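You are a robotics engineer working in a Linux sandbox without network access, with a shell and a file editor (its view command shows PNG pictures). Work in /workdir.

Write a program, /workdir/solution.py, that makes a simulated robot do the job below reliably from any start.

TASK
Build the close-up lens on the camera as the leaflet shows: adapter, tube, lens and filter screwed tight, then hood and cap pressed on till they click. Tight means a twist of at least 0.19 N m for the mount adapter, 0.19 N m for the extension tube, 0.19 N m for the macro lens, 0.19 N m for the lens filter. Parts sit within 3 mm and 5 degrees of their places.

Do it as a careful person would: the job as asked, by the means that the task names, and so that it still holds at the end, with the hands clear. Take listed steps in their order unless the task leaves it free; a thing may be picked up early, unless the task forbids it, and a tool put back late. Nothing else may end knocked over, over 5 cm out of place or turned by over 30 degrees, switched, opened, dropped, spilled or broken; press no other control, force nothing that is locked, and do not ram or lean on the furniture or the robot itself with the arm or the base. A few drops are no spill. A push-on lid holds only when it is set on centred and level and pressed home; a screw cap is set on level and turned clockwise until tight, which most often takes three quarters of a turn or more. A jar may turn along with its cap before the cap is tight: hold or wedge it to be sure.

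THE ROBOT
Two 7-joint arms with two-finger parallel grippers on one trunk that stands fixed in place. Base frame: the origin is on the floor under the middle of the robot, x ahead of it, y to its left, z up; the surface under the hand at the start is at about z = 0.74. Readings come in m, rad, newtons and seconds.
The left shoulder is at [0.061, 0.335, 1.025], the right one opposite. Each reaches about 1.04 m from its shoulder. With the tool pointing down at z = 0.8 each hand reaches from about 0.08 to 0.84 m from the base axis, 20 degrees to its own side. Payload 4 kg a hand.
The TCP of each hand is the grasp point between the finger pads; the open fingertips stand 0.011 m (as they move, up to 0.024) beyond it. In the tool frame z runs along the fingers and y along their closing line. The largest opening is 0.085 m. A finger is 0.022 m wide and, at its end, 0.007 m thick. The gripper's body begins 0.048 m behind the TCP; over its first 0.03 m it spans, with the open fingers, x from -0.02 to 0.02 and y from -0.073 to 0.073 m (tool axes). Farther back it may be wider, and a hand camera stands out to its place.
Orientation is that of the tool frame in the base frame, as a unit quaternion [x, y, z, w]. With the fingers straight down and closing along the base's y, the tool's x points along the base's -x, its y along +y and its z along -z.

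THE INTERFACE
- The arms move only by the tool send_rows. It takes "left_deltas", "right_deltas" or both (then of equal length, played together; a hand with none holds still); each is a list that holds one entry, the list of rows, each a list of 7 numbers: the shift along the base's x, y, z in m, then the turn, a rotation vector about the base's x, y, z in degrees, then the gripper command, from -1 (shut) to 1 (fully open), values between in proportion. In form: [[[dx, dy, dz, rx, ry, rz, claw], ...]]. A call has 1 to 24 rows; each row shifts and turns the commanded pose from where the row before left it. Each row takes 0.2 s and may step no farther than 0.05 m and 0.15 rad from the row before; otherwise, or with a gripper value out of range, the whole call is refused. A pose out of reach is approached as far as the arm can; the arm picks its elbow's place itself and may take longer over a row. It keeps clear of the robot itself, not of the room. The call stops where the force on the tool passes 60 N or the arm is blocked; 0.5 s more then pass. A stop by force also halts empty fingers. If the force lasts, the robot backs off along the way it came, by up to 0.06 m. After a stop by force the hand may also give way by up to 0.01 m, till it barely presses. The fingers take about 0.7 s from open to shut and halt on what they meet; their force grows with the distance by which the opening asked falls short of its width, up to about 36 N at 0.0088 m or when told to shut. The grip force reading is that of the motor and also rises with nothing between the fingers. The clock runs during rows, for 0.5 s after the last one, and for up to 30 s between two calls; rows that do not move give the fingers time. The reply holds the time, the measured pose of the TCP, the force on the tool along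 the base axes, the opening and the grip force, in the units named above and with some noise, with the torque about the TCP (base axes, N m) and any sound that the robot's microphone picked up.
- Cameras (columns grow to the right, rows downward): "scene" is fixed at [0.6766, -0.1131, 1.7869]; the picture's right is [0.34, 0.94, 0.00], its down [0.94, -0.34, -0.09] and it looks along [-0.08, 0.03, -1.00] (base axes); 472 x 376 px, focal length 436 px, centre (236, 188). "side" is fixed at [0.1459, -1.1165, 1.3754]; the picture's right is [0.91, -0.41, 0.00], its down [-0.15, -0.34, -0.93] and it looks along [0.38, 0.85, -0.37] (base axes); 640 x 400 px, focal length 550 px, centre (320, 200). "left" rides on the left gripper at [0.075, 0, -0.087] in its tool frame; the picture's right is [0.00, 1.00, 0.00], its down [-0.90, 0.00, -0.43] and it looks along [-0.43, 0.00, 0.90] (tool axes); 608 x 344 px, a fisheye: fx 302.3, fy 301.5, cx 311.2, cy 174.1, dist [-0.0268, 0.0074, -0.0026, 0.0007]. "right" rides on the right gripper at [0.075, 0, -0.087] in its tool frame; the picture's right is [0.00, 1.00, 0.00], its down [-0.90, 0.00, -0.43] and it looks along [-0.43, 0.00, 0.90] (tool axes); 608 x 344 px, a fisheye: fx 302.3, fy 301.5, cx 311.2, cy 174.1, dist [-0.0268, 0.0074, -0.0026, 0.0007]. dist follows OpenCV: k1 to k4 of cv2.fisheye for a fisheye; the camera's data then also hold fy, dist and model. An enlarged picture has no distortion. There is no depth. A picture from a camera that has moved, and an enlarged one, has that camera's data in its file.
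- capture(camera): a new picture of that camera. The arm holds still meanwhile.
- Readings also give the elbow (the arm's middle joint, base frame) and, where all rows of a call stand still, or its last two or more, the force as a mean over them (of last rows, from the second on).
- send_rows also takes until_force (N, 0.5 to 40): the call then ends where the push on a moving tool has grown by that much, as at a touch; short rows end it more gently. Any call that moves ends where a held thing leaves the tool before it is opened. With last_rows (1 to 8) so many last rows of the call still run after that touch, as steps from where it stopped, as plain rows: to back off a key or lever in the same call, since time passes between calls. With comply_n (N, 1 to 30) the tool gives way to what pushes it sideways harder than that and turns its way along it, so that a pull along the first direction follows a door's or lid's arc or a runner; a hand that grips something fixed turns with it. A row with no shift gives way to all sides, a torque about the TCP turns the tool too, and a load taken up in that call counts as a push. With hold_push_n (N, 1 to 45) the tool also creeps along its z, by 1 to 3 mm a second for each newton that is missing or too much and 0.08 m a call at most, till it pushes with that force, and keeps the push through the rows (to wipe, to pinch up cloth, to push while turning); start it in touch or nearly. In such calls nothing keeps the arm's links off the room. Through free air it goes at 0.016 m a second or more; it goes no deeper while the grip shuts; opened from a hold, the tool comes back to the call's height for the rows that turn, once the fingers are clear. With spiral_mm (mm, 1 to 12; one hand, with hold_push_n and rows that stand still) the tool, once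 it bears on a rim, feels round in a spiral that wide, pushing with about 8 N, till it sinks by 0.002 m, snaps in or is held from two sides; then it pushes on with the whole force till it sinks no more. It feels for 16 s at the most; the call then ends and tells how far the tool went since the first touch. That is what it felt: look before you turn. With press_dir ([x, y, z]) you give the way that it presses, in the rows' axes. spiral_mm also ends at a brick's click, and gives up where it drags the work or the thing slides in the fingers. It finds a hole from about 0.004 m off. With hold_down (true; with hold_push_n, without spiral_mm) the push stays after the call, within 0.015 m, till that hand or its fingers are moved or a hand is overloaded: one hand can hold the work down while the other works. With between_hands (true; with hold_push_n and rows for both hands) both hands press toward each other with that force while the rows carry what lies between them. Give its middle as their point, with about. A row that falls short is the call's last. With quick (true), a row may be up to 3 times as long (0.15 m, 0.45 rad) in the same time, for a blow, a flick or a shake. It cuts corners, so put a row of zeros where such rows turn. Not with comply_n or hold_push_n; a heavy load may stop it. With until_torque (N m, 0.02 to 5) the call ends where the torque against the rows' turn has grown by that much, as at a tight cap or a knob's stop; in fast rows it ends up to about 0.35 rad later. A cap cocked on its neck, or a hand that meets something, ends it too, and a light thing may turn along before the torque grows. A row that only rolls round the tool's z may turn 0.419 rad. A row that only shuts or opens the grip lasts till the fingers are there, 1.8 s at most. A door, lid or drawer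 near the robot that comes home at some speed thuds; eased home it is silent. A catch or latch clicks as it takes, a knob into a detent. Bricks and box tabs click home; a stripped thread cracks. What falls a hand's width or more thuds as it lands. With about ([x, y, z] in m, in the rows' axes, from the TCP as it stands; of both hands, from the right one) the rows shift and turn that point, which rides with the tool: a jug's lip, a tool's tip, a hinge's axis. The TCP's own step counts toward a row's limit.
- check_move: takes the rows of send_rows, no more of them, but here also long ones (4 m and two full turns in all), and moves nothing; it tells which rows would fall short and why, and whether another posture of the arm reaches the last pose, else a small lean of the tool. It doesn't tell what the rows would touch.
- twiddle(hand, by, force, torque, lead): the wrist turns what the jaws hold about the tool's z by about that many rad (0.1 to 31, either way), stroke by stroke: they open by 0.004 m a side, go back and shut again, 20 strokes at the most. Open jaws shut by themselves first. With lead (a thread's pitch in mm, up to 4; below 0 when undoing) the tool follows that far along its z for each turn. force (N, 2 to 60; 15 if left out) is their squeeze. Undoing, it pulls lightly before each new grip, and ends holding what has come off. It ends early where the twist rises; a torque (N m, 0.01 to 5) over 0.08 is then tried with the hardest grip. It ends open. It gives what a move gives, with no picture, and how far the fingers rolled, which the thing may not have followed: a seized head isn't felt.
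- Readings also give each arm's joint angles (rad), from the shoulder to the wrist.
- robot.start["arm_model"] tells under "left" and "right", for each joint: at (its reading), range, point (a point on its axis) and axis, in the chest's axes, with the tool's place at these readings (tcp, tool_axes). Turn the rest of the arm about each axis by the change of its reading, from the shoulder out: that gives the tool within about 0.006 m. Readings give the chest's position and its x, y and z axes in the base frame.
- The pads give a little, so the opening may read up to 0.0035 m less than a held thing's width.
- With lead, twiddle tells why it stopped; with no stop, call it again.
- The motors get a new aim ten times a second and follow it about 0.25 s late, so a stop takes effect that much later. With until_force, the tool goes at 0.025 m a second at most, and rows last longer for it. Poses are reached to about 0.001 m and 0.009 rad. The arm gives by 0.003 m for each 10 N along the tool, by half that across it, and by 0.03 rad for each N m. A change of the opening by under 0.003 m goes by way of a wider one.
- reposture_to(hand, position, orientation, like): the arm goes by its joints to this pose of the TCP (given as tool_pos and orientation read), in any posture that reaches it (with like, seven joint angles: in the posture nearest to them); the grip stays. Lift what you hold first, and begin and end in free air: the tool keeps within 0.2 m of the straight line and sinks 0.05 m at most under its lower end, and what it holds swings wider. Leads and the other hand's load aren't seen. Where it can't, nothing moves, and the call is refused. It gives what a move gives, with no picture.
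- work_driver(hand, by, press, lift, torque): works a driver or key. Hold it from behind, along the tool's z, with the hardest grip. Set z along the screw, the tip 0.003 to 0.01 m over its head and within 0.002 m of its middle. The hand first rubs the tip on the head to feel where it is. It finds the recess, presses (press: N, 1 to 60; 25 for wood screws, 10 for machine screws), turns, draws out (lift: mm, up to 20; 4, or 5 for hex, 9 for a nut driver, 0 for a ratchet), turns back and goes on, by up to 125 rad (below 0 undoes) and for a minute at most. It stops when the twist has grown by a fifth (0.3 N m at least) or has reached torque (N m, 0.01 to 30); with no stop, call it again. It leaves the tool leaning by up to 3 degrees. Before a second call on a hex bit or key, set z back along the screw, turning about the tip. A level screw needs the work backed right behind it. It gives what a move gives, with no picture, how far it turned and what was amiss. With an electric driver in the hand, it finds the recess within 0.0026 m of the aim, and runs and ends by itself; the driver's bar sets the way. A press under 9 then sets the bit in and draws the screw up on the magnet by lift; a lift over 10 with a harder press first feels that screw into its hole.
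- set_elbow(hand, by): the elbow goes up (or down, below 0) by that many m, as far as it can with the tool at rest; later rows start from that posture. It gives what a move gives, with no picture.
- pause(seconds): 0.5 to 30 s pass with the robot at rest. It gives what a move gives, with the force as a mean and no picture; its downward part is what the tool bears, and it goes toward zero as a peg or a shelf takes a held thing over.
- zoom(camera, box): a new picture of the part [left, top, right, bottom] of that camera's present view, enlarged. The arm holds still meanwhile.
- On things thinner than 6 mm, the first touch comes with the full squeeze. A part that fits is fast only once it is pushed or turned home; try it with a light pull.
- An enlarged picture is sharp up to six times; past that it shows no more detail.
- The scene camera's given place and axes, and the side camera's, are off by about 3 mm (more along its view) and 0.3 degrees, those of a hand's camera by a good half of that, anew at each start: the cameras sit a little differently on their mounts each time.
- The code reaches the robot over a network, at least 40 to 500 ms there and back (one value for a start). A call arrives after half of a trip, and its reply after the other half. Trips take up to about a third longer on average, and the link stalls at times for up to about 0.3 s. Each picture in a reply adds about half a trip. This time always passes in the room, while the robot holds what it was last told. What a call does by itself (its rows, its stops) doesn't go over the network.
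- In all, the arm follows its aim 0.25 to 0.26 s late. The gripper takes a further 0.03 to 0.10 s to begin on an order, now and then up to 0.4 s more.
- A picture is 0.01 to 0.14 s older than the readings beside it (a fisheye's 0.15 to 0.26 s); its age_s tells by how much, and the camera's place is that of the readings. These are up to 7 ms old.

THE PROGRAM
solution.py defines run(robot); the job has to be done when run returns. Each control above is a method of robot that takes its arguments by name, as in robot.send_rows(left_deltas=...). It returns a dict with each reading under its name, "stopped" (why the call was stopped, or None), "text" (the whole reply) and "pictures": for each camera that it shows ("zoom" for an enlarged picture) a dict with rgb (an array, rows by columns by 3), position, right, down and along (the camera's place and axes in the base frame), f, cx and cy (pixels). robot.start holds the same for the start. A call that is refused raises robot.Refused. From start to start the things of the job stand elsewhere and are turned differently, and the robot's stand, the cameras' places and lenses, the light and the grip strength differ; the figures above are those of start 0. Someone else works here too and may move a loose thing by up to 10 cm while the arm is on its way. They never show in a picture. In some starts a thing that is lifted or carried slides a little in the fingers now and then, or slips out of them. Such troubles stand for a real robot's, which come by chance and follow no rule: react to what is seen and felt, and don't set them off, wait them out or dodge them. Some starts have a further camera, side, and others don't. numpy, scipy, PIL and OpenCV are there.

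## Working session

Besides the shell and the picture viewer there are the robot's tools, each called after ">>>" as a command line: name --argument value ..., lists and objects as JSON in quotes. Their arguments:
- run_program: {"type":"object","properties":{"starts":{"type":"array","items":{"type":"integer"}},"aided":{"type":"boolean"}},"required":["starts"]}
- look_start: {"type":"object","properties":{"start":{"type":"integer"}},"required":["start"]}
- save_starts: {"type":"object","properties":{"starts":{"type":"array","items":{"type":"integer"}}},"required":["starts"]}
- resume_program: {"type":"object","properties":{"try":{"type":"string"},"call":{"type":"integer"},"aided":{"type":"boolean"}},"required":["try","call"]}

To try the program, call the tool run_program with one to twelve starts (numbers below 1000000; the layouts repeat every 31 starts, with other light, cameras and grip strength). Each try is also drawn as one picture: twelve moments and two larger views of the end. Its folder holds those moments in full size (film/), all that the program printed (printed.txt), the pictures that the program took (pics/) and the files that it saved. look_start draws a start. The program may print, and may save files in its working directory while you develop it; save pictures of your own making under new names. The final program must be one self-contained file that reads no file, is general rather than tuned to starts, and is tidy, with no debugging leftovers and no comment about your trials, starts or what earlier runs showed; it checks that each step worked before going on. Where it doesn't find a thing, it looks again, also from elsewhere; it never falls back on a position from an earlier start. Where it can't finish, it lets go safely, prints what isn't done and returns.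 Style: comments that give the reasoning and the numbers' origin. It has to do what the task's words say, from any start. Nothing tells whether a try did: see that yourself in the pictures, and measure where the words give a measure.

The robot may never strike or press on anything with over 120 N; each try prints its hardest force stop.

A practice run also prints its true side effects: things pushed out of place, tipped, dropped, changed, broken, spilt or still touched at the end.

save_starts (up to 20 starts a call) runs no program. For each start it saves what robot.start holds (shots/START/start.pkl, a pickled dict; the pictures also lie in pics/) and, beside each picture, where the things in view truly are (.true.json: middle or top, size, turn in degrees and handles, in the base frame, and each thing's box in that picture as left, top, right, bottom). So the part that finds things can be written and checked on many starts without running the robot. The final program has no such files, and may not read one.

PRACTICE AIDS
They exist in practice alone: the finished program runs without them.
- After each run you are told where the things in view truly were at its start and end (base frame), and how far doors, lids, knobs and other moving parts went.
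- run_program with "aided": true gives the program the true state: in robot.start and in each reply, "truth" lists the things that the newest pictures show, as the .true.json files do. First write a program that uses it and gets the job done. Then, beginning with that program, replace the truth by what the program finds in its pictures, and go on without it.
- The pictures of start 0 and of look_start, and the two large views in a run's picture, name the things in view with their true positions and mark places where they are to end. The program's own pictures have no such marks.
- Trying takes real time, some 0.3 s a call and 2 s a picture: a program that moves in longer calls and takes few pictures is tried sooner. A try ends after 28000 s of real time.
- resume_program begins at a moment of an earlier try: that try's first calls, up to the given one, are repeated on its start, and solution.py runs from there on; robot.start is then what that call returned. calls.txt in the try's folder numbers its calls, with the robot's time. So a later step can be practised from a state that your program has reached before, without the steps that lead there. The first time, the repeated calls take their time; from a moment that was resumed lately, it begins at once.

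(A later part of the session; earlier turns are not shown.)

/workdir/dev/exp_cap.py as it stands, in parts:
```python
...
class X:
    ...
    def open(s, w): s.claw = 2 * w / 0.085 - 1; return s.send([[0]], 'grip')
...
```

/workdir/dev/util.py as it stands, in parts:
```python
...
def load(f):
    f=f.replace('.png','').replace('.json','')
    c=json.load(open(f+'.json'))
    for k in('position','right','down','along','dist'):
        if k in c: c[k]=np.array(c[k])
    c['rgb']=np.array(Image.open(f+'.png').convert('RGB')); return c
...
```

```bash
cd /workdir && for s in 5 10 11; do echo "=== $s"; awk '/> pick_up.*cap/{f=1} f' runs/017_start$s/log.txt | grep -E "heard|until_force|LIFT|RAMP|AFTER|JOB|press|reseat|inspect ->|! " | sed -E 's/ j \[[^]]*\]//; s/M \[[^]]*\]//; s/the push on the tool.*asked/STOP/' | cut -c1-200 | head -90; done
```

```text
=== 5
1034.4      . r 9 {'until_force': 5} [ 542.2 -131.6  777.3] t0.3 F [0.  0.3 0.1]  w74.0 d [-1.   0.3 -0.5] 
1035.9      . r 3 {'until_force': 5} [ 543.4 -131.   777.3] t0.3 F [ 0.8  0.5 -0.8]  w74.0 d [ 0.2  1.  -0.4] 
1039.3     . r 4 {'until_force': 5} [ 543.3 -132.5  796.8] t0.3 F [0.7 0.1 0. ]  w55.7 d [-0.1 -0.9 -0.8] 
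1051.9       . r 8 {'until_force': 5} [596.1 -22.  977. ] t0.2 F [ 0.5  0.5 -0.6]  w55.7 d [-0.3 -1.5  1.3] 
1053.4       . r 4 {'until_force': 5} [595.3 -20.8 962.4] t0.9 F [-0.5 -0.3 -0.4]  w55.7 d [-1.1 -0.3  0.7] 
1056.2       . r 15 {'until_force': 3} [595.9 -20.3 954.1] t0.7 F [ 0.1 -0.3  0.7]  w55.7 d [-0.5  0.2  4.4] stopped in row 11 (right hand): the force on the tool changed by as much as
1058.8       . r 4 {'until_force': 5} [595.3 -20.5 968.9] t0.7 F [-0.8  0.  -0.6]  w74.7 d [-0.5 -0.1 -0.1] 
1069.3   = inspect -> (594.1 -20.5 934.3 tilt 0.5 az 178) TRUE [595 -20 935] tilt 0 
1069.3   > press  cap (594.1 -20.5 934.3 tilt 0.5 az 178)
1076.9        . r 6 {'until_force': 5} [595.  -20.9 970.5] t0.3 F [ 0.1  0.9 -1.3]  w0.0 d [ 0.8 -0.4  0.8] 
1078.2        . r 3 {'until_force': 5} [593.3 -19.6 970.5] t0.3 F [ 0.3 -0.2  0.2]  w0.0 d [-0.8  0.9  0.7] 
1081.1      . r 24 {'until_force': 7} [594.2 -20.7 965.7] t0.1 F [ 0.3 -0.8 -0.3]  w0.0 d [ 0.1 -0.2 17.9] stopped in row 11 (right hand): the force on the tool changed by as much as heard=snap
1091.3    = inspect -> (594.6 -20.6 934.9 tilt 0.2 az 109) TRUE [596 -20 935] tilt 0 2s
1091.3  ! fasten Setback('the hood cap is not all the way down')
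1101.5   = inspect -> (594.5 -20.4 934.8 tilt 0.2 az 170) TRUE [596 -20 935] tilt 0 2s
1101.5  ! fasten Setback('the hood cap is not all the way down')
1111.9   = inspect -> (594.7 -20.5 934.7 tilt 0.3 az 115) TRUE [596 -20 935] tilt 0 2s
1111.9  JOB DONE 2
1122.1      . r 6 {'until_force': 5} [593.3 -18.3 970.3] t0.4 F [ 0.3 -0.2 -0.4]  w0.0 d [-1.3  1.7  0.7] 
1123.5      . r 3 {'until_force': 5} [594.1 -19.3 970.5] t0.4 F [-0.7 -1.1  0.6]  w0.0 d [-0.5  1.1  0.6] 
1126.2    . r 24 {'until_force': 12} [593.7 -20.4 966. ] t0.4 F [ 0.6 -0.7  0.8]  w0.0 d [-0.9  0.  29.1] stopped in row 11 (right hand): the force on the tool changed by as much as
1130.3    . r 24 {'until_force': 16} [595.3 -20.1 965.7] t0.3 F [-0.2 -0.4  0.5]  w0.0 d [ 0.7  0.3 28.8] stopped in row 12 (right hand): the force on the tool changed by as much as
1134.8    . r 24 {'until_force': 20} [595.5 -19.8 965.8] t0.2 F [ 0.  -0.9  1.3]  w0.0 d [ 0.9  0.6 28.9] stopped in row 14 (right hand): the force on the tool changed by as much as
1140.0    . r 24 {'until_force': 25} [594.5 -20.8 965.7] t0.0 F [-1.1 -0.2  0.5]  w0.0 d [-0.1 -0.4 28.8] stopped in row 17 (right hand): the force on the tool changed by as much as
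1145.6    . r 24 {'until_force': 30} [594.5 -21.1 965.7] t0.0 F [-0.1  0.6  1.8]  w0.0 d [-0.1 -0.7 28.8] stopped in row 19 (right hand): the force on the tool changed by as much as
1151.8    . r 24 {'until_force': 36} [594.7 -19.5 965.6] t0.5 F [-0.7  0.7  1.5]  w0.0 d [ 0.1  0.9 28.7] stopped in row 22 (right hand): the force on the tool changed by as much as heard=pop
1152.9  RAMP 36 1
1162.4   = inspect -> (594.8 -20.4 934.3 tilt 0.2 az -168) TRUE [596 -20 935] tilt 0 
1171.7      . r 6 {'until_force': 5} [595.  -21.8 953.6] t0.3 F [-0.7 -0.4 -0.8]  w70.1 d [ 0.2 -1.2 -0.1] 
1173.0      . r 3 {'until_force': 5} [594.3 -20.8 953.6] t0.3 F [ 0.5 -0.1  0.6]  w70.1 d [-0.6 -0.3 -0.6] 
1176.1    . r 4 {'until_force': 10} [594.5 -21.  955.3] t0.3 F [-0.6 -0.4  0.5]  w56.0 d [-0.4 -0.5 -0.4] 
1177.5    . r 8 {'until_force': 3} [594.8 -20.5 954.4] t0.3 F [ 0.3 -0.7  0.9]  w56.0 d [-0.1 -0.   4.2] stopped in row 4 (right hand): the force on the tool changed by as much as 
1177.5  LIFT 1.5 1 1
1179.0    . r 5 {'until_force': 10} [595.  -20.  956.8] t0.1 F [ 0.9 -1.7 -1. ]  w56.0 d [0.1 0.5 0.1] 
1181.4    . r 9 {'until_force': 3} [594.8 -19.9 954.3] t0.1 F [ 0.7 -0.5  0.4]  w56.0 d [-0.1  0.6  4.1] stopped in row 9 (right hand): the force on the tool changed by as much as 
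1181.4  LIFT 2.5 1 1
1183.1    . r 6 {'until_force': 10} [595.  -19.8 958.4] t0.1 F [-0.1  0.2 -1.1]  w56.0 d [0.1 0.7 0.2] 
1185.2    . r 11 {'until_force': 3} [595.6 -20.1 955.2] t0.2 F [-0.1  0.3  1.1]  w56.0 d [0.7 0.4 5. ] stopped in row 8 (right hand): the force on the tool changed by as much as 
1185.2  LIFT 4 1 1
1187.4    . r 8 {'until_force': 10} [594.3 -20.7 960.6] t0.4 F [-0.2 -0.3 -0.6]  w56.0 d [-0.6 -0.2  0.4] 
1190.0    . r 13 {'until_force': 3} [594.6 -20.8 954.2] t0.1 F [0.3 0.6 0.4]  w56.0 d [-0.3 -0.3  4. ] stopped in row 10 (right hand): the force on the tool changed by as much as
1190.0  LIFT 6 1 1
1192.8    . r 11 {'until_force': 10} [594.1 -20.7 962.6] t0.1 F [ 0.3 -0.4 -0.2]  w56.0 d [-0.8 -0.2 -0.6] 
1195.6    . r 15 {'until_force': 3} [594.5 -20.5 954.3] t0.1 F [-0.1  0.6  0.7]  w56.0 d [-0.4 -0.   4.1] stopped in row 11 (right hand): the force on the tool changed by as much as
1195.6  LIFT 9 1 1
1198.1    . r 4 {'until_force': 5} [594.5 -20.7 970.3] t0.1 F [-0.1 -0.5 -0.3]  w70.1 d [ 0.  -0.2  1. ] 
1198.1  AFTER 1
1207.4   = inspect -> (594.2 -19.6 934.5 tilt 0.1 az 133) TRUE [595 -20 935] tilt 0 2s
1217.6      . r 6 {'until_force': 5} [594.3 -21.  953.5] t0.0 F [-0.6  0.8  0.2]  w70.2 d [ 0.2 -1.2 -0.3] 
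1219.0      . r 3 {'until_force': 5} [593.4 -19.9 954.1] t0.0 F [-1.4  0.5  0.1]  w70.2 d [-0.9 -0.   0.3] 
1222.0    . r 4 {'until_force': 10} [594.7 -19.9 954.4] t0.2 F [ 0.2 -0.9  1.5]  w56.1 d [ 0.4 -0.  -0.9] 
1223.6    . r 8 {'until_force': 3} [594.8 -19.8 954.5] t0.3 F [-0.4 -0.6  1. ]  w56.1 d [0.5 0.1 4.7] stopped in row 5 (right hand): the force on the tool changed by as much as 
1223.6  LIFT 1.5 1 1
1224.9    . r 4 {'until_force': 10} [594.8 -19.5 956.7] t0.2 F [ 0.3 -1.4 -0.3]  w56.1 d [0.5 0.4 0.4] 
1226.5    . r 9 {'until_force': 3} [594.5 -20.  954.5] t0.1 F [ 2.4  0.1 -0.1]  w56.1 d [ 0.2 -0.1  4.7] stopped in row 5 (right hand): the force on the tool changed by as much as 
1226.5  LIFT 2.5 1 1
1228.3    . r 6 {'until_force': 10} [594.3 -20.2 959.3] t0.3 F [-0.3  1.2  0.3]  w56.1 d [-0.  -0.3  1.5] 
1230.4    . r 11 {'until_force': 3} [594.3 -19.9 954.7] t0.2 F [ 0.  -0.2  0.4]  w56.1 d [-0.  -0.   4.9] stopped in row 7 (right hand): the force on the tool changed by as much as 
1230.4  LIFT 4 1 1
1232.5    . r 8 {'until_force': 10} [594.1 -19.3 961.7] t0.1 F [ 0.4  0.  -0.2]  w56.1 d [-0.2  0.6  1.9] 
1235.1    . r 13 {'until_force': 3} [594.6 -20.  954.5] t0.1 F [ 0.  -1.   0.6]  w56.1 d [ 0.3 -0.1  4.7] stopped in row 10 (right hand): the force on the tool changed by as much as
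1235.1  LIFT 6 1 1
1237.9    . r 11 {'until_force': 10} [594.4 -19.8 962.1] t0.3 F [-0.1 -0.9 -0.5]  w56.1 d [ 0.1  0.1 -0.7] 
1239.9    . r 15 {'until_force': 3} [595.2 -20.  957.7] t0.3 F [-0.3 -1.  -0.3]  w56.1 d [ 0.9 -0.1  7.9] stopped in row 7 (right hand): the force on the tool changed by as much as 
1239.9  LIFT 9 1 1
1242.5    . r 4 {'until_force': 5} [594.  -20.3 973.3] t0.3 F [-0.2  0.9  0.1]  w70.4 d [-1.  -0.4  0.5] 
1242.5  AFTER 1
1252.2   = inspect -> (594.2 -19.7 935.6 tilt 0.5 az -166) TRUE [595 -20 936] tilt 0 3s
=== 10
1137.9      . r 9 {'until_force': 5} [ 536.5 -150.9  778.4] t0.4 F [ 0.2  0.9 -0.1]  w74.4 d [-0.9 -1.3  0.4] 
1139.5      . r 3 {'until_force': 5} [ 536.7 -149.8  777.6] t0.3 F [0.3 0.3 0. ]  w74.4 d [-0.5 -0.2 -0. ] 
1143.2     . r 4 {'until_force': 5} [ 536.4 -150.3  798.2] t0.2 F [-0.2 -0.4  0.3]  w55.8 d [-0.6 -0.6  0.6] 
1156.3       . r 11 {'until_force': 5} [645.6 -69.2 973.6] t0.7 F [-0.2 -0.4 -1.1]  w55.8 d [ 0.6  0.6 -2.7] 
1157.9       . r 4 {'until_force': 5} [644.8 -67.9 961.9] t0.9 F [ 0.6  0.4 -0.7]  w55.8 d [-0.2  1.9 -0.4] 
1160.8       . r 14 {'until_force': 3} [645.6 -68.9 954.6] t0.6 F [-0.5 -1.5  1.6]  w55.8 d [0.6 0.9 4.3] stopped in row 11 (right hand): the force on the tool changed by as much as
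1163.5       . r 4 {'until_force': 5} [645.2 -70.1 969.4] t0.6 F [-0.1  0.4  0. ]  w74.3 d [-0.4 -1.1 -0.2] 
1174.2   = inspect -> (646.0 -70.8 935.1 tilt 0.2 az 76) TRUE [646 -70 935] tilt 0 
1174.2   > press  cap (646.0 -70.8 935.1 tilt 0.2 az 76)
1182.7        . r 7 {'until_force': 5} [644.6 -71.1 970.5] t0.2 F [1.  0.2 0.9]  w0.0 d [-1.4 -0.4  0.7] 
1184.3        . r 3 {'until_force': 5} [645.8 -71.2 969.9] t0.2 F [-0.2 -0.7 -0.4]  w0.0 d [-0.4 -0.5  0.2] 
1187.3      . r 24 {'until_force': 7} [646.3 -69.6 965.5] t0.1 F [0.1 0.2 1.1]  w0.0 d [ 0.1  1.1 17.8] stopped in row 12 (right hand): the force on the tool changed by as much as
1188.6      . r 3  [645.8 -71.6 969.7] t0.3 F [-0.3 -0.2  0. ]  w0.0 d [-0.4 -0.9 -0. ]  heard=snap
1199.5    = inspect -> (645.7 -70.7 934.9 tilt 0.2 az 80) TRUE [646 -70 935] tilt 0 2s
1199.5  ! fasten Setback('the hood cap is not all the way down')
1210.7   = inspect -> (645.9 -71.0 934.9 tilt 0.2 az 167) TRUE [646 -70 935] tilt 0 2s
1210.7  ! fasten Setback('the hood cap is not all the way down')
1222.0   = inspect -> (645.9 -70.9 934.6 tilt 0.3 az 145) TRUE [646 -70 935] tilt 0 
1222.0  JOB DONE 2
1232.4      . r 6 {'until_force': 5} [645.9 -71.7 969.2] t0.2 F [ 0. -1.  0.]  w0.0 d [ 0.  -1.1 -0.1] 
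1234.1      . r 3 {'until_force': 5} [646.  -71.6 969.3] t0.5 F [-0.2 -0.7 -0.5]  w0.0 d [-0.1 -1.1 -0.1] 
1236.7    . r 24 {'until_force': 12} [646.7 -69.7 965.7] t0.4 F [-0.5 -0.2  0.8]  w0.0 d [ 0.6  0.8 29.3] stopped in row 10 (right hand): the force on the tool changed by as much as
1241.4    . r 24 {'until_force': 16} [646.2 -71.8 965.7] t0.1 F [ 0.4 -0.3  1.4]  w0.0 d [ 0.1 -1.3 29.3] stopped in row 14 (right hand): the force on the tool changed by as much as
1246.1    . r 24 {'until_force': 20} [646.3 -70.9 965.6] t0.3 F [-0.4  0.2  1.9]  w0.0 d [ 0.2 -0.4 29.2] stopped in row 14 (right hand): the force on the tool changed by as much as
1251.5    . r 24 {'until_force': 25} [645.7 -69.6 965.6] t0.0 F [0.  0.6 2.9]  w0.0 d [-0.4  0.9 29.2] stopped in row 17 (right hand): the force on the tool changed by as much as
1257.3    . r 24 {'until_force': 30} [646.6 -70.9 965.7] t0.2 F [-1.2 -1.3  1.3]  w0.0 d [ 0.5 -0.4 29.3] stopped in row 20 (right hand): the force on the tool changed by as much as heard=pop
1258.6  RAMP 30 1
1269.2   = inspect -> (646.0 -70.7 934.6 tilt 0.1 az 125) TRUE [646 -70 935] tilt 0 2s
1279.4      . r 6 {'until_force': 5} [645.1 -70.2 953.2] t0.3 F [ 1.1 -0.1 -0.2]  w70.4 d [-0.9  0.2 -0.3] 
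1281.0      . r 3 {'until_force': 5} [646.2 -71.3 952.7] t0.3 F [-0.1  0.3  0.7]  w70.4 d [ 0.2 -0.7 -0.8] 
1284.1    . r 4 {'until_force': 10} [645.7 -71.1 954.5] t0.4 F [ 0.1  1.5 -1.4]  w55.5 d [-0.3 -0.5 -0.5] 
1285.8    . r 8 {'until_force': 3} [646.4 -70.8 953.2] t0.4 F [ 0.1  1.1 -0.6]  w55.5 d [ 0.4 -0.2  3.7] stopped in row 5 (right hand): the force on the tool changed by as much as 
1285.8  LIFT 1.5 1 1
1287.5    . r 5 {'until_force': 10} [645.9 -71.3 956.1] t0.3 F [-0.2  0.8  0.8]  w55.5 d [-0.1 -0.7  0.1] 
1289.4    . r 9 {'until_force': 3} [646.  -70.3 953.1] t0.2 F [-0.1 -0.7  0.8]  w55.5 d [0.  0.3 3.6] stopped in row 7 (right hand): the force on the tool changed by as much as 
1289.4  LIFT 2.5 1 1
1291.5    . r 7 {'until_force': 10} [645.6 -71.5 958.6] t0.3 F [ 0.1  1.  -0.9]  w55.5 d [-0.4 -0.9  1.1] 
1293.8    . r 11 {'until_force': 3} [645.7 -71.  953.1] t0.3 F [-0.2  0.   1. ]  w55.5 d [-0.3 -0.4  3.6] stopped in row 8 (right hand): the force on the tool changed by as much as 
1293.8  LIFT 4 1 1
1296.2    . r 9 {'until_force': 10} [645.9 -70.9 960. ] t0.2 F [ 0.2  0.1 -0.1]  w55.5 d [-0.1 -0.3  0.5] 
1299.1    . r 13 {'until_force': 3} [646.2 -70.8 953.1] t0.2 F [-0.6  0.6  1.2]  w55.5 d [ 0.2 -0.2  3.6] stopped in row 11 (right hand): the force on the tool changed by as much as
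1299.1  LIFT 6 1 1
1302.2    . r 12 {'until_force': 10} [645.5 -70.5 961.7] t0.1 F [0.8 1.1 0.7]  w55.5 d [-0.5  0.1 -0.8] 
1305.2    . r 15 {'until_force': 3} [645.7 -70.5 953.1] t0.2 F [-0.1 -0.1  1.1]  w55.5 d [-0.3  0.1  3.6] stopped in row 12 (right hand): the force on the tool changed by as much as
1305.2  LIFT 9 1 1
1307.9    . r 4 {'until_force': 5} [645.9 -70.7 967.7] t0.2 F [-0.4  0.1  0.4]  w70.3 d [ 0.2 -0.2 -0.4] 
1307.9  AFTER 1
1318.5   = inspect -> (646.4 -70.9 934.5 tilt 0.1 az 151) TRUE [646 -70 935] tilt 0 
1328.0      . r 7 {'until_force': 5} [646.4 -70.8 953.9] t0.3 F [0.3 0.4 0.6]  w70.3 d [-0.2  0.2  0.5] 
1331.6    . r 4 {'until_force': 10} [646.9 -70.6 954.3] t0.4 F [-1.1  1.   0.1]  w55.7 d [ 0.5  0.1 -0.9] 
1333.2    . r 8 {'until_force': 3} [646.2 -70.6 954.4] t0.1 F [-0.4  0.5  0.5]  w55.7 d [-0.2  0.1  4.7] stopped in row 5 (right hand): the force on the tool changed by as much as 
1333.2  LIFT 1.5 1 1
1334.7    . r 4 {'until_force': 10} [646.3 -71.1 955.7] t0.1 F [-1.   1.2  0.2]  w55.7 d [-0.1 -0.4 -0.5] 
1336.4    . r 9 {'until_force': 3} [645.6 -71.4 954.2] t0.1 F [0.1 2.8 0.8]  w55.7 d [-0.8 -0.7  4.5] stopped in row 5 (right hand): the force on the tool changed by as much as 
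1336.4  LIFT 2.5 1 1
1338.3    . r 6 {'until_force': 10} [648.3 -70.7 958.7] t0.5 F [-0.3 -0.4 -0.7]  w55.7 d [ 1.9 -0.   1. ]  heard=pop
1339.5    . r 11 {'until_force': 3} [648.1 -70.2 957.9] t0.5 F [-0.6  0.2  0.3]  w55.7 d [1.7 0.5 8.2] stopped in row 3 (right hand): the force on the tool changed by as much as  heard=snap
1339.5  LIFT 4 0 1
1341.2    . r 5 {'until_force': 10} [647.1 -71.4 959. ] t0.2 F [-0.7 -0.1  0.6]  w55.7 d [ 0.7 -0.7 -0.7] 
1343.3    . r 12 {'until_force': 3} [645.4 -71.2 954.3] t0.2 F [0.4 0.3 0.9]  w55.7 d [-1.  -0.5  4.6] stopped in row 7 (right hand): the force on the tool changed by as much as 
1343.3  LIFT 6 1 1
1346.2    . r 11 {'until_force': 10} [646.1 -70.8 961.3] t0.2 F [-0.1 -0.2 -0.9]  w55.7 d [-0.3 -0.1 -1.4] 
1348.8    . r 15 {'until_force': 3} [646.4 -70.6 954.4] t0.3 F [-1.  -0.4  0.9]  w55.7 d [-0.   0.1  4.7] stopped in row 10 (right hand): the force on the tool changed by as much as
1348.8  LIFT 9 1 1
1351.5    . r 4 {'until_force': 5} [646.1 -71.6 968.7] t0.3 F [-0.4 -0.7  0.1]  w70.5 d [-0.5 -0.8 -0.6] 
1351.5  AFTER 1
1362.2   = inspect -> (646.2 -71.3 934.9 tilt 0.2 az 74) TRUE [646 -70 935] tilt 0 3s
=== 11
1025.8      . r 9 {'until_force': 5} [ 544.1 -144.2  778.4] t0.7 F [-0.9  0.2  0.4]  w74.3 d [ 0.9 -1.   0.4] 
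1027.3      . r 3 {'until_force': 5} [ 544.3 -144.1  778.5] t0.2 F [-0.7  0.7 -0.5]  w74.3 d [ 1.2 -1.1  0.8] 
1030.9     . r 4 {'until_force': 5} [ 542.4 -143.6  799. ] t0.2 F [ 0.6 -0.2 -0.1]  w55.7 d [-1.2 -0.1  0.9] 
1048.5       . r 11 {'until_force': 5} [593.9 -19.7 977.3] t0.2 F [-0.6  0.7  0.1]  w55.7 d [-0.3 -1.  -0.2] 
1050.1       . r 4 {'until_force': 5} [594.3 -20.  963.7] t0.7 F [-0.6 -1.2 -0.6]  w55.7 d [ 0.1 -1.3  0.2] 
1053.4       . r 15 {'until_force': 3} [594.  -18.7 955.2] t0.5 F [-0.1 -0.1  0.9]  w55.7 d [-0.2  0.   3.7] stopped in row 13 (right hand): the force on the tool changed by as much as
1056.1       . r 4 {'until_force': 5} [594.  -19.5 970. ] t0.6 F [0.  0.1 0. ]  w74.4 d [ 0.  -0.7 -0.2] 
1067.0   = inspect -> (596.8 -19.7 935.1 tilt 0.2 az 48) TRUE [596 -19 935] tilt 0 2s
1067.0   > press  cap (596.8 -19.7 935.1 tilt 0.2 az 48)
1077.2        . r 7 {'until_force': 5} [596.2 -19.3 970.4] t0.3 F [ 0.8 -0.1 -0.1]  w0.0 d [-0.6 -0.   0.7] 
1080.3      . r 24 {'until_force': 7} [596.6 -18.5 965.6] t0.3 F [ 0.2 -0.2  1.4]  w0.0 d [ 0.1  0.7 17.9] stopped in row 11 (right hand): the force on the tool changed by as much as
1081.5      . r 3  [596.1 -20.  969.4] t0.2 F [ 0.7  0.1 -0.6]  w0.0 d [-0.4 -0.8 -0.3]  heard=snap
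1092.0    = inspect -> (596.7 -19.8 934.5 tilt 0.6 az -164) TRUE [596 -20 935] tilt 0 2s
1092.0  JOB DONE 2
1102.5      . r 6 {'until_force': 5} [597.  -18.9 969.4] t0.3 F [ 0.   0.7 -0.4]  w0.4 d [ 0.4  0.8 -0.2] 
1105.5    . r 24 {'until_force': 12} [597.  -18.8 965.6] t0.1 F [-0.6 -0.5  1.1]  w0.4 d [ 0.4  1.  29. ] stopped in row 10 (right hand): the force on the tool changed by as much as
1109.9    . r 24 {'until_force': 16} [597.3 -19.5 965.7] t0.1 F [ 0.3 -0.2  0.4]  w0.4 d [ 0.7  0.3 29.1] stopped in row 12 (right hand): the force on the tool changed by as much as
1114.6    . r 24 {'until_force': 20} [595.9 -20.3 965.7] t0.3 F [-0.4  0.2  0.1]  w0.4 d [-0.7 -0.5 29.1] stopped in row 14 (right hand): the force on the tool changed by as much as
1119.8    . r 24 {'until_force': 25} [597.  -19.8 965.7] t0.4 F [ 0.6 -0.5  1.1]  w0.4 d [ 0.4 -0.  29.1] stopped in row 17 (right hand): the force on the tool changed by as much as
1125.5    . r 24 {'until_force': 30} [596.7 -19.8 965.6] t0.0 F [0.3 0.4 2.7]  w0.4 d [ 0.1 -0.  29. ] stopped in row 19 (right hand): the force on the tool changed by as much as
1131.7    . r 24 {'until_force': 36} [596.4 -19.6 965.7] t0.2 F [-1.4 -0.4  1.9]  w0.4 d [-0.2  0.2 29.1] stopped in row 22 (right hand): the force on the tool changed by as much as
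1133.0  RAMP 36 2
1142.5   = inspect -> (596.8 -19.8 935.0 tilt 0.1 az 173) TRUE [596 -19 935] tilt 0 
1152.1      . r 6 {'until_force': 5} [597.9 -20.9 953.7] t0.3 F [ 0.8  0.1 -0.5]  w70.6 d [ 1.2 -0.8 -0.1] 
1153.7      . r 3 {'until_force': 5} [597.3 -20.2 953.6] t0.6 F [-0.4 -0.5 -0.1]  w70.6 d [ 0.7 -0.5 -0.1] 
1155.4    . r 1  [597.3 -20.2 954. ] t0.3 F [-0.1  0.1  0.1]  w55.1 d [ 0.5 -0.4  0.3]  heard=pop, pop
1156.9    . r 4 {'until_force': 10} [597.5 -20.4 954.9] t0.1 F [0.1 0.  0. ]  w55.1 d [ 0.9 -0.7 -0.3] 
1158.2    . r 8 {'until_force': 3} [596.6 -19.6 953.8] t0.1 F [-0.3  0.6  0. ]  w55.1 d [-0.   0.1  4.1] stopped in row 3 (right hand): the force on the tool changed by as much as  heard=snap
1158.2  LIFT 1.5 0 1
1159.8    . r 5 {'until_force': 10} [597.3 -20.1 955.6] t0.3 F [-1.7  1.2 -1. ]  w55.1 d [ 0.7 -0.4 -0.6] 
1161.3    . r 9 {'until_force': 3} [596.5 -20.1 954.1] t0.1 F [0.2 1.5 0.5]  w55.1 d [-0.1 -0.4  4.4] stopped in row 4 (right hand): the force on the tool changed by as much as 
1161.3  LIFT 2.5 1 1
1163.2    . r 6 {'until_force': 10} [597.6 -19.5 956.8] t0.1 F [-0.3  0.6  0. ]  w55.1 d [ 1.   0.2 -0.9] 
1165.3    . r 10 {'until_force': 3} [596.9 -19.5 953.9] t0.1 F [ 0.  -0.7  0.8]  w55.1 d [0.3 0.2 4.2] stopped in row 7 (right hand): the force on the tool changed by as much as 
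1165.3  LIFT 4 1 1
1167.5    . r 8 {'until_force': 10} [597.1 -20.  958.9] t0.5 F [ 0.5 -0.7 -0.5]  w55.1 d [ 0.5 -0.3 -0.8] 
1170.1    . r 12 {'until_force': 3} [596.2 -19.8 953.7] t0.1 F [ 0.5 -0.2  0.7]  w55.1 d [-0.4 -0.1  4. ] stopped in row 10 (right hand): the force on the tool changed by as much as
1170.1  LIFT 6 1 1
1172.9    . r 11 {'until_force': 10} [596.8 -19.4 963. ] t0.1 F [-0.2 -0.3 -0.1]  w55.1 d [0.2 0.3 0.3] 
1176.1    . r 16 {'until_force': 3} [596.7 -19.8 953.8] t0.1 F [-0.5 -0.6  1.6]  w55.1 d [ 0.1 -0.1  4.1] stopped in row 13 (right hand): the force on the tool changed by as much as
1176.1  LIFT 9 1 1
1178.8    . r 4 {'until_force': 5} [597.  -20.5 969.4] t0.1 F [ 0.1 -0.2 -0.4]  w70.1 d [ 0.3 -0.6  0.6] 
1178.8  AFTER 1
1189.0   = inspect -> (597.6 -20.2 934.9 tilt 0.3 az 179) TRUE [596 -20 935] tilt 0 
1198.7      . r 6 {'until_force': 5} [598.6 -19.7 954.5] t0.3 F [ 0.   0.2 -0.1]  w70.0 d [0.9 0.3 0.7] 
1200.2      . r 3 {'until_force': 5} [598.3 -19.7 953.5] t0.3 F [-0.8  0.7  0.6]  w70.0 d [ 0.7  0.3 -0.3] 
1203.3    . r 4 {'until_force': 10} [598.1 -19.8 955.3] t0.1 F [-1.8  2.2 -0.7]  w55.3 d [0.5 0.2 0. ] 
1205.0    . r 8 {'until_force': 3} [597.5 -19.6 954.1] t0.3 F [0.  0.9 1.1]  w55.3 d [-0.1  0.4  4.3] stopped in row 5 (right hand): the force on the tool changed by as much as 
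1205.0  LIFT 1.5 1 1
1206.6    . r 5 {'until_force': 10} [597.7 -19.5 955.8] t0.2 F [-0.3  1.3  0.1]  w55.3 d [ 0.1  0.5 -0.5] 
1208.5    . r 9 {'until_force': 3} [597.7 -19.5 953.9] t0.3 F [-1.1  0.9  2.5]  w55.3 d [0.1 0.5 4.1] stopped in row 6 (right hand): the force on the tool changed by as much as 
1208.5  LIFT 2.5 1 1
1210.5    . r 6 {'until_force': 10} [597.5 -21.1 957.5] t0.2 F [-0.5  0.2  0.5]  w55.3 d [-0.1 -1.1 -0.3] 
1212.3    . r 10 {'until_force': 3} [597.2 -20.  954. ] t0.3 F [ 0.5  0.9 -0.5]  w55.3 d [-0.4 -0.   4.2] stopped in row 6 (right hand): the force on the tool changed by as much as 
1212.3  LIFT 4 1 1
1214.5    . r 8 {'until_force': 10} [598.  -21.4 960. ] t0.3 F [-0.4  0.5 -0.2]  w55.3 d [ 0.4 -1.4  0.2] 
1216.4    . r 13 {'until_force': 3} [598.2 -21.5 957.9] t0.3 F [0.6 0.2 1.3]  w55.3 d [ 0.6 -1.5  8.1] stopped in row 6 (right hand): the force on the tool changed by as much as 
1216.4  LIFT 6 1 1
1218.6    . r 8 {'until_force': 10} [598.  -19.4 962.4] t0.3 F [ 0.5  0.4 -0.7]  w55.3 d [ 0.4  0.6 -0.4] 
1221.6    . r 15 {'until_force': 3} [597.8 -19.  954.1] t0.1 F [-0.7 -0.4  0.4]  w55.3 d [0.2 1.  4.3] stopped in row 12 (right hand): the force on the tool changed by as much as
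1221.6  LIFT 9 1 1
1224.3    . r 4 {'until_force': 5} [597.2 -18.8 969.4] t0.1 F [ 0.9  0.  -0.5]  w69.7 d [-0.6  0.2  0.3] 
1224.3  AFTER 1
1233.6   = inspect -> (598.0 -20.6 934.8 tilt 0.1 az 160) TRUE [597 -20 935] tilt 0 2s
```

View /workdir/runs/017_start7/film.png

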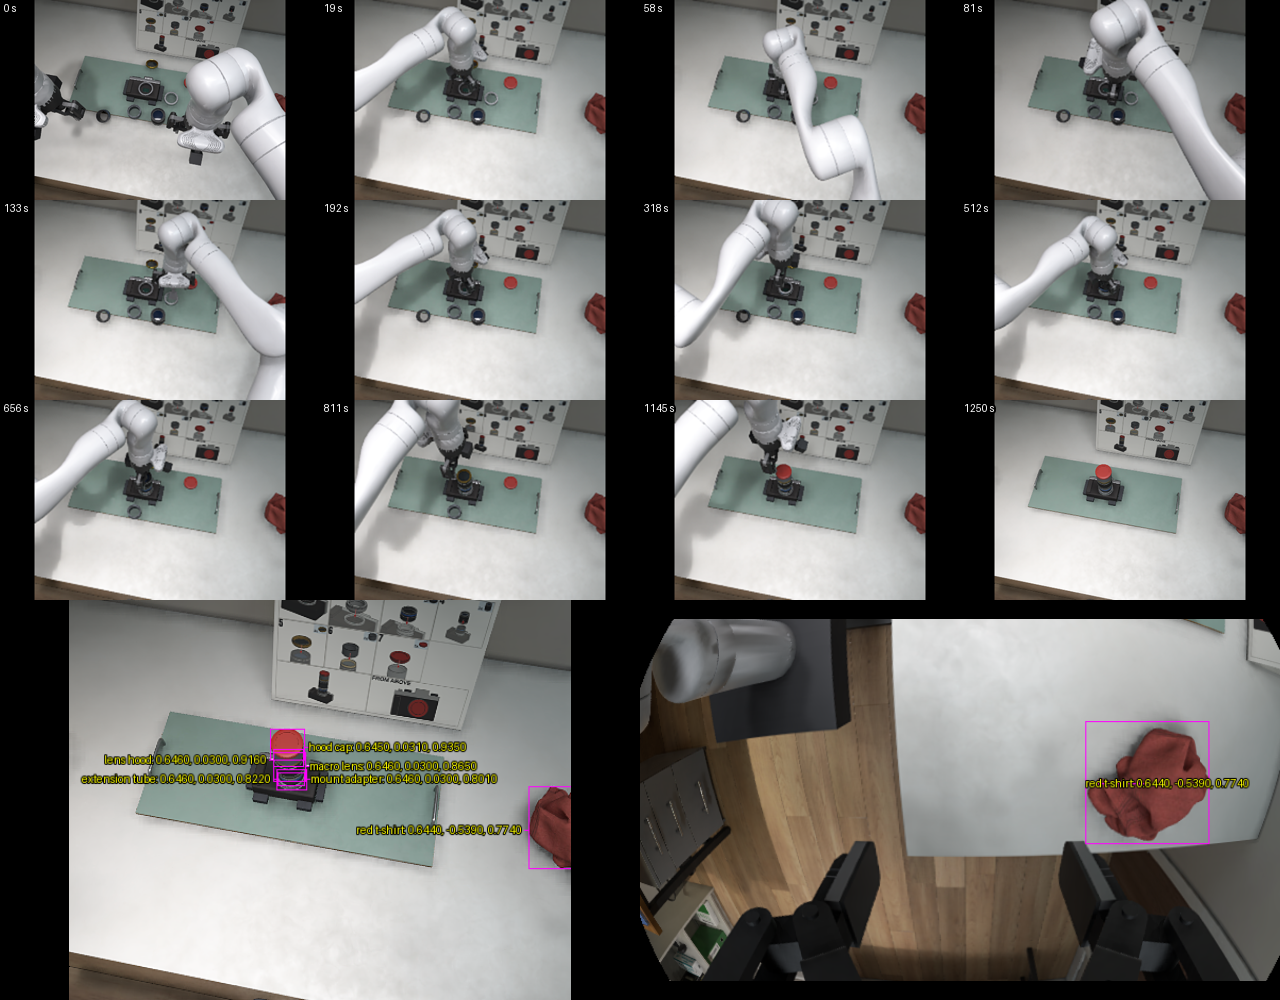

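```bash
cd /workdir && for s in 0 1 3 13 17 62; do echo "=== $s"; awk '/> pick_up.*hood /{f=1} f' runs/015_start$s/log.txt | grep -E "heard|hold_push|> press|> set_down|inspect ->|! " | sed -E 's/ j \[[^]]*\]//; s/M \[[^]]*\]//; s/stopped in.*asked/STOP/' | cut -c1-200 | head -30; done
```

```text
=== 0
1056.3    > set_down  St(right c0.4 p[644 -70 932] tilt8 roll206 o72) (646.3 -68.7 917.1 tilt 0.0 az 0)
1066.7       . r 14 {'until_force': 3} [644.2 -69.7 930.3] t7.5 F [-0.1 -0.2  0.3] Mz 0.01 w53.1 d [ 0.1 -0.1  2.4] stopped in row 12 (right hand): the force on the tool changed by as much as heard=sn
1081.9   = inspect -> (646.5 -68.8 915.4 tilt 0.2 az -31) TRUE [646 -69 916] tilt 0 3s
1095.4   = inspect -> (750.6 -159.1 758.3 tilt 0.5 az 36) TRUE [ 750 -160  758] tilt 0 3s
1119.3    > set_down  St(right c0.8 p[648 -69 956] tilt6 roll206 o74) (646.8 -69.2 934.6 tilt 0.0 az 0)
1144.9   = inspect -> (646.6 -68.8 934.2 tilt 0.4 az 154) TRUE [646 -70 935] tilt 0 2s
1157.4   > press  right cap (646.6 -68.8 934.2 tilt 0.4 az 154)
1161.2      . r 6 {'hold_push_n': 12} [647.3 -68.5 953.2] t0.4 F [-2.1 -1.1 11.1] Mz -0.01 w55.1 d [ 0.5  0.1 -1.2]  heard=snap
1176.4    = inspect -> (646.8 -68.7 933.4 tilt 1.0 az 42) TRUE [646 -69 934] tilt 0 3s
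=== 1
1016.1   > set_down  St(left c0.0 p[454  80 767] tilt0 roll82 o72) (454.3 80.0 755.5 tilt 0.0 az 0)
1039.1   = inspect -> (456.1 80.7 755.4 tilt 179.9 az -120) TRUE [456  81 755] tilt 180 8s
1119.4   > set_down  St(right c0.0 p[455  79 767] tilt1 roll175 o72) (454.3 80.0 755.5 tilt 0.0 az 0)
1148.6   = inspect -> (454.9 78.8 754.7 tilt 0.1 az 69) TRUE [455  79 755] tilt 0 7s
1173.5   = inspect -> (562.6 -423.7 756.7 tilt 27.2 az -90) TRUE [ 563 -424  757] tilt 27 3s
1232.2  ! hand_over Setback('the hood cap is not squarely between the fingers')
1276.7    > set_down  St(left c0.3 p[409 238 767] tilt1 roll146 o74) (409.3 240.0 747.0 tilt 0.0 az 0)
=== 3
1041.6    > set_down  St(right c0.3 p[ 694 -120  931] tilt7 roll189 o72) (696.5 -119.1 917.1 tilt 0.0 az 0)
1057.0       . r 15 {'until_force': 3} [ 695.1 -120.2  930.1] t6.8 F [ 0.8 -0.8  0.2] Mz 0.03 w53.3 d [ 0.4 -0.6  2.9] stopped in row 13 (right hand): the force on the tool changed by as much as heard
1073.2   = inspect -> (696.4 -119.6 915.7 tilt 0.4 az -147) TRUE [ 696 -120  916] tilt 0 4s
1092.9   = inspect -> (721.8 -356.7 758.1 tilt 0.2 az 93) TRUE [ 721 -357  758] tilt 0 3s
1119.4    > set_down  St(right c0.9 p[ 697 -118  957] tilt7 roll168 o74) (696.3 -119.4 934.6 tilt 0.0 az 0)
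1145.6   = inspect -> (696.5 -119.9 935.0 tilt 0.1 az -138) TRUE [ 696 -120  935] tilt 0 2s
1159.1   > press  right cap (696.5 -119.9 935.0 tilt 0.1 az -138)
1163.1      . r 6 {'hold_push_n': 12} [ 696.7 -119.7  951.9] t0.7 F [-1.1  1.  10.4] Mz 0.00 w55.0 d [-0.3  0.3 -2.1]  heard=snap
1178.3    = inspect -> (696.5 -119.8 933.8 tilt 0.9 az -24) TRUE [ 696 -120  934] tilt 0 2s
=== 13
 948.7    > set_down  St(left c0.2 p[595 -20 932] tilt1 roll193 o72) (596.1 -19.2 917.1 tilt 0.0 az 0)
 957.3       . l 14 {'until_force': 3} [596.  -19.5 930.4] t0.8 F [-1.1 -0.3  0.8] Mz -0.01 w54.0 d [-0.3 -0.4  2. ] stopped in row 13 (left hand): the force on the tool changed by as much as  heard=s
 974.2   = inspect -> (595.2 -19.9 915.8 tilt 0.2 az 157) TRUE [596 -20 916] tilt 0 4s
 987.2   = inspect -> (744.3 -181.7 751.1 tilt 7.9 az 3) TRUE [ 745 -181  750] tilt 7 3s
1011.1    > set_down  St(right c2.2 p[594 -20 956] tilt13 roll216 o74) (594.8 -19.7 934.6 tilt 0.0 az 0)
1034.7   = inspect -> (595.0 -20.2 935.6 tilt 0.6 az 56) TRUE [596 -20 935] tilt 0 3s
1044.0   > press  right cap (595.0 -20.2 935.6 tilt 0.6 az 56)
1047.5      . r 6 {'hold_push_n': 12} [595.7 -20.  953.8] t0.6 F [-0.8 -0.5 11.2] Mz -0.03 w55.9 d [ 0.7  0.3 -1.1]  heard=snap
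1060.5    = inspect -> (595.1 -20.3 934.4 tilt 0.7 az 41) TRUE [596 -20 934] tilt 0 3s
=== 17
1057.5    > set_down  St(left c0.7 p[640 -21 935] tilt15 roll218 o72) (645.9 -19.4 917.1 tilt 0.0 az 0)
1068.7       . l 15 {'until_force': 3} [641.  -20.1 933.5] t14.6 F [ 0.7 -0.8  0. ] Mz -0.02 w53.4 d [ 0.3 -0.3  2.8] stopped in row 14 (left hand): the force on the tool changed by as much as  heard=
1089.1   = inspect -> (645.6 -20.6 915.5 tilt 0.3 az -116) TRUE [646 -20 916] tilt 0 3s
1104.0   = inspect -> (578.1 -327.5 755.5 tilt 23.6 az -90) TRUE [ 578 -327  756] tilt 24 3s
1130.2    > set_down  St(right c1.2 p[645 -20 957] tilt14 roll56 o74) (645.2 -20.4 934.6 tilt 0.0 az 0)
1155.4   = inspect -> (645.7 -20.1 934.7 tilt 0.4 az -160) TRUE [646 -20 935] tilt 0 3s
1168.8   > press  right cap (645.7 -20.1 934.7 tilt 0.4 az -160)
1172.7      . r 6 {'hold_push_n': 12} [645.4 -19.9 953.6] t0.5 F [-0.4  1.1 10.8] Mz 0.00 w55.5 d [-0.5  0.3 -1. ]  heard=snap
1174.3     . r 1  [645.1 -20.1 953.5] t0.5 F [ 1.1 -0.5  0.3] Mz 0.01 w70.5 d [-0.3 -0.2 -0.1]  heard=pop
1187.2    = inspect -> (644.9 -20.7 933.7 tilt 0.1 az -126) TRUE [645 -20 933] tilt 0 2s
1187.2  ! fasten Setback('the hood cap is not all the way down')
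1200.0   = inspect -> (644.7 -20.6 933.6 tilt 0.4 az -121) TRUE [645 -20 933] tilt 0 3s
1211.1   > press  right cap (644.7 -20.6 933.6 tilt 0.4 az -121)
1214.8      . r 6 {'hold_push_n': 12} [645.2 -20.6 954.9] t0.4 F [-1.1 -1.5 11.5] Mz 0.03 w55.5 d [-0.   0.2  0.9] 
1216.8      . r 6 {'hold_push_n': 18} [645.4 -20.4 954.8] t0.6 F [-2.6 -1.5 17.8] Mz -0.01 w55.5 d [ 0.2  0.2 -0.1] 
1218.9      . r 6 {'hold_push_n': 24} [645.6 -20.3 954.8] t0.9 F [-4.  -3.6 24.4] Mz 0.03 w55.5 d [0.2 0.1 0. ] 
1218.9   ! press Setback('the hood cap has not clicked in')
1220.5  ! fasten Setback('the hood cap has not clicked in')
1229.9   = inspect -> (645.8 -20.4 933.6 tilt 0.3 az -142) TRUE [646 -20 933] tilt 0 2s
1271.9    ! find_stack_anew Setback('the lens hood is not to be seen at its place')
1271.9   ! set_in Setback('the lens hood is not to be seen at its place')
1271.9  ! deliver Setback('the lens hood is not to be seen at its place')
1306.5    ! find_stack_anew Setback('the lens hood is not to be seen at its place')
1306.5   ! set_in Setback('the lens hood is not to be seen at its place')
1306.5  ! deliver Setback('the lens hood is not to be seen at its place')
1339.3    ! find_stack_anew Setback('the lens hood is not to be seen at its place')
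1339.3   ! set_in Setback('the lens hood is not to be seen at its place')
1339.3  ! deliver Setback('the lens hood is not to be seen at its place')
1374.3    ! find_stack_anew Setback('the lens hood is not to be seen at its place')
1374.3   ! set_in Setback('the lens hood is not to be seen at its place')
=== 62
1098.7    > set_down  St(right c0.9 p[642 -70 931] tilt7 roll206 o72) (644.9 -69.3 917.1 tilt 0.0 az 0)
1107.9       . r 14 {'until_force': 3} [642.1 -69.6 929.7] t7.2 F [ 0.6 -0.2  0.5] Mz 0.00 w52.9 d [-0.4 -0.2  2.7] stopped in row 12 (right hand): the force on the tool changed by as much as heard=sn
1121.6   = inspect -> (644.5 -69.1 915.0 tilt 0.5 az -51) TRUE [646 -69 916] tilt 0 4s
1134.8   = inspect -> (748.8 -159.8 757.9 tilt 0.4 az 98) TRUE [ 750 -160  758] tilt 0 2s
1158.4    > set_down  St(right c0.3 p[647 -70 957] tilt7 roll206 o74) (644.8 -69.2 934.6 tilt 0.0 az 0)
1180.4   = inspect -> (644.9 -69.6 934.9 tilt 0.3 az 82) TRUE [646 -69 935] tilt 0 
1189.8   > press  right cap (644.9 -69.6 934.9 tilt 0.3 az 82)
1193.6      . r 6 {'hold_push_n': 12} [645.7 -69.4 953.2] t0.2 F [-3.  -0.3 11.5] Mz 0.01 w55.4 d [ 0.4  0.  -1.2]  heard=snap
1206.1    = inspect -> (644.8 -69.3 933.3 tilt 0.3 az 162) TRUE [646 -69 934] tilt 0 
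```

```bash
cd /workdir && python3 - <<'E'
import pickle
d=pickle.load(open('shots/0/start.pkl','rb'))
print(d.keys())
import json,glob
for f in glob.glob('shots/0/pics/*.true.json')[:1]:
    print(f); print(json.dumps(json.load(open(f)))[:2500])
E
python3 - <<'E'
import pickle
D=pickle.load(open('/workdir/runs/017_start7/data.pkl','rb'))['D']
t=D[-1]['truth']
print(type(t)); print(t)
E
```

```text
dict_keys(['stopped', 'text', 'time', 'left_tool_pos', 'left_orientation', 'left_force', 'left_moment', 'left_grip_width', 'left_gripper_force', 'left_joint angles', 'left_elbow', 'right_tool_pos', 'right_orientation', 'right_force', 'right_moment', 'right_grip_width', 'right_gripper_force', 'right_joint angles', 'right_elbow', 'chest position', 'chest axes', 'pictures', 'arm_model'])
shots/0/pics/000_side.true.json
{"time_s": 0.0, "things": [{"name": "mount adapter", "centre": [0.541, -0.14, 0.76], "size": [0.056, 0.056, 0.019], "yaw": 50.0, "tilt": 0, "foot_top_z": [0.751, 0.77], "box": [287, 274, 313, 293]}, {"name": "extension tube", "centre": [0.654, 0.175, 0.767], "size": [0.05, 0.05, 0.033], "yaw": 81.0, "tilt": 0, "foot_top_z": [0.751, 0.784], "box": [285, 210, 304, 228]}, {"name": "macro lens", "centre": [0.669, -0.253, 0.782], "size": [0.054, 0.054, 0.063], "yaw": -80.0, "tilt": 0, "foot_top_z": [0.751, 0.814], "box": [364, 267, 391, 305]}, {"name": "lens filter", "centre": [0.573, 0.04, 0.757], "size": [0.052, 0.052, 0.013], "yaw": 89.0, "tilt": 0, "foot_top_z": [0.751, 0.764], "box": [274, 241, 295, 255]}, {"name": "lens hood", "centre": [0.758, -0.077, 0.766], "size": [0.054, 0.054, 0.031], "yaw": 85.0, "tilt": 0, "foot_top_z": [0.751, 0.782], "box": [361, 240, 384, 261]}, {"name": "hood cap", "centre": [0.75, -0.16, 0.758], "size": [0.056, 0.056, 0.014], "yaw":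 86.0, "tilt": 0, "foot_top_z": [0.751, 0.765], "box": [375, 261, 400, 277]}, {"name": "studio camera", "centre": [0.659, -0.058, 0.775], "size": [0.126, 0.092, 0.049], "yaw": -90.0, "tilt": 0, "foot_top_z": [0.751, 0.8], "box": [305, 232, 358, 276]}, {"name": "lens parts board", "centre": [0.65, -0.07, 0.761], "size": [0.6, 0.24, 0.042], "yaw": -90.0, "tilt": 0, "foot_top_z": [0.74, 0.782], "box": [245, 208, 450, 351]}]}
<class 'list'>
[{'name': 'mount adapter', 'centre': [0.646, 0.03, 0.801], 'size': [0.056, 0.056, 0.019], 'yaw': -172.0, 'tilt': 0, 'foot_top_z': [0.791, 0.81]}, {'name': 'extension tube', 'centre': [0.646, 0.03, 0.822], 'size': [0.05, 0.05, 0.033], 'yaw': -141.0, 'tilt': 0, 'foot_top_z': [0.805, 0.838]}, {'name': 'macro lens', 'centre': [0.646, 0.03, 0.865], 'size': [0.054, 0.054, 0.063], 'yaw': 147.0, 'tilt': 0, 'foot_top_z': [0.833, 0.896]}, {'name': 'lens filter', 'centre': [0.646, 0.03, 0.899], 'size': [0.052, 0.052, 0.013], 'yaw': 163.0, 'tilt': 0, 'foot_top_z': [0.892, 0.905]}, {'name': 'lens hood', 'centre': [0.646, 0.03, 0.916], 'size': [0.054, 0.054, 0.031], 'yaw': -110.0, 'tilt': 0, 'foot_top_z': [0.9, 0.931]}, {'name': 'hood cap', 'centre': [0.645, 0.031, 0.935], 'size': [0.056, 0.056, 0.014], 'yaw': -146.0, 'tilt': 0, 'foot_top_z': [0.928, 0.942]}, {'name': 'studio camera', 'centre': [0.659, 0.042, 0.775], 'size': [0.126, 0.092, 0.049], 'yaw': -90.0, 'tilt': 0, 'foot_top_z': [0.751, 0.8]}, {'name': 'lens parts board', 'centre': [0.65, 0.03, 0.761], 'size': [0.6, 0.24, 0.042], 'yaw': -90.0, 'tilt': 0, 'foot_top_z': [0.74, 0.782]}, {'name': 'close-up lens leaflet', 'centre': [0.94, -0.09, 0.873], 'size': [0.42, 0.193, 0.265], 'yaw': -90.0, 'tilt': 0, 'foot_top_z': [0.74, 1.005]}, {'name': 'red t-shirt', 'centre': [0.644, -0.539, 0.774], 'corners':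 [[0.535, -0.56, 0.741], [0.623, -0.634, 0.742], [0.745, -0.494, 0.748], [0.648, -0.451, 0.764]], 'top_z': 0.852}]
```

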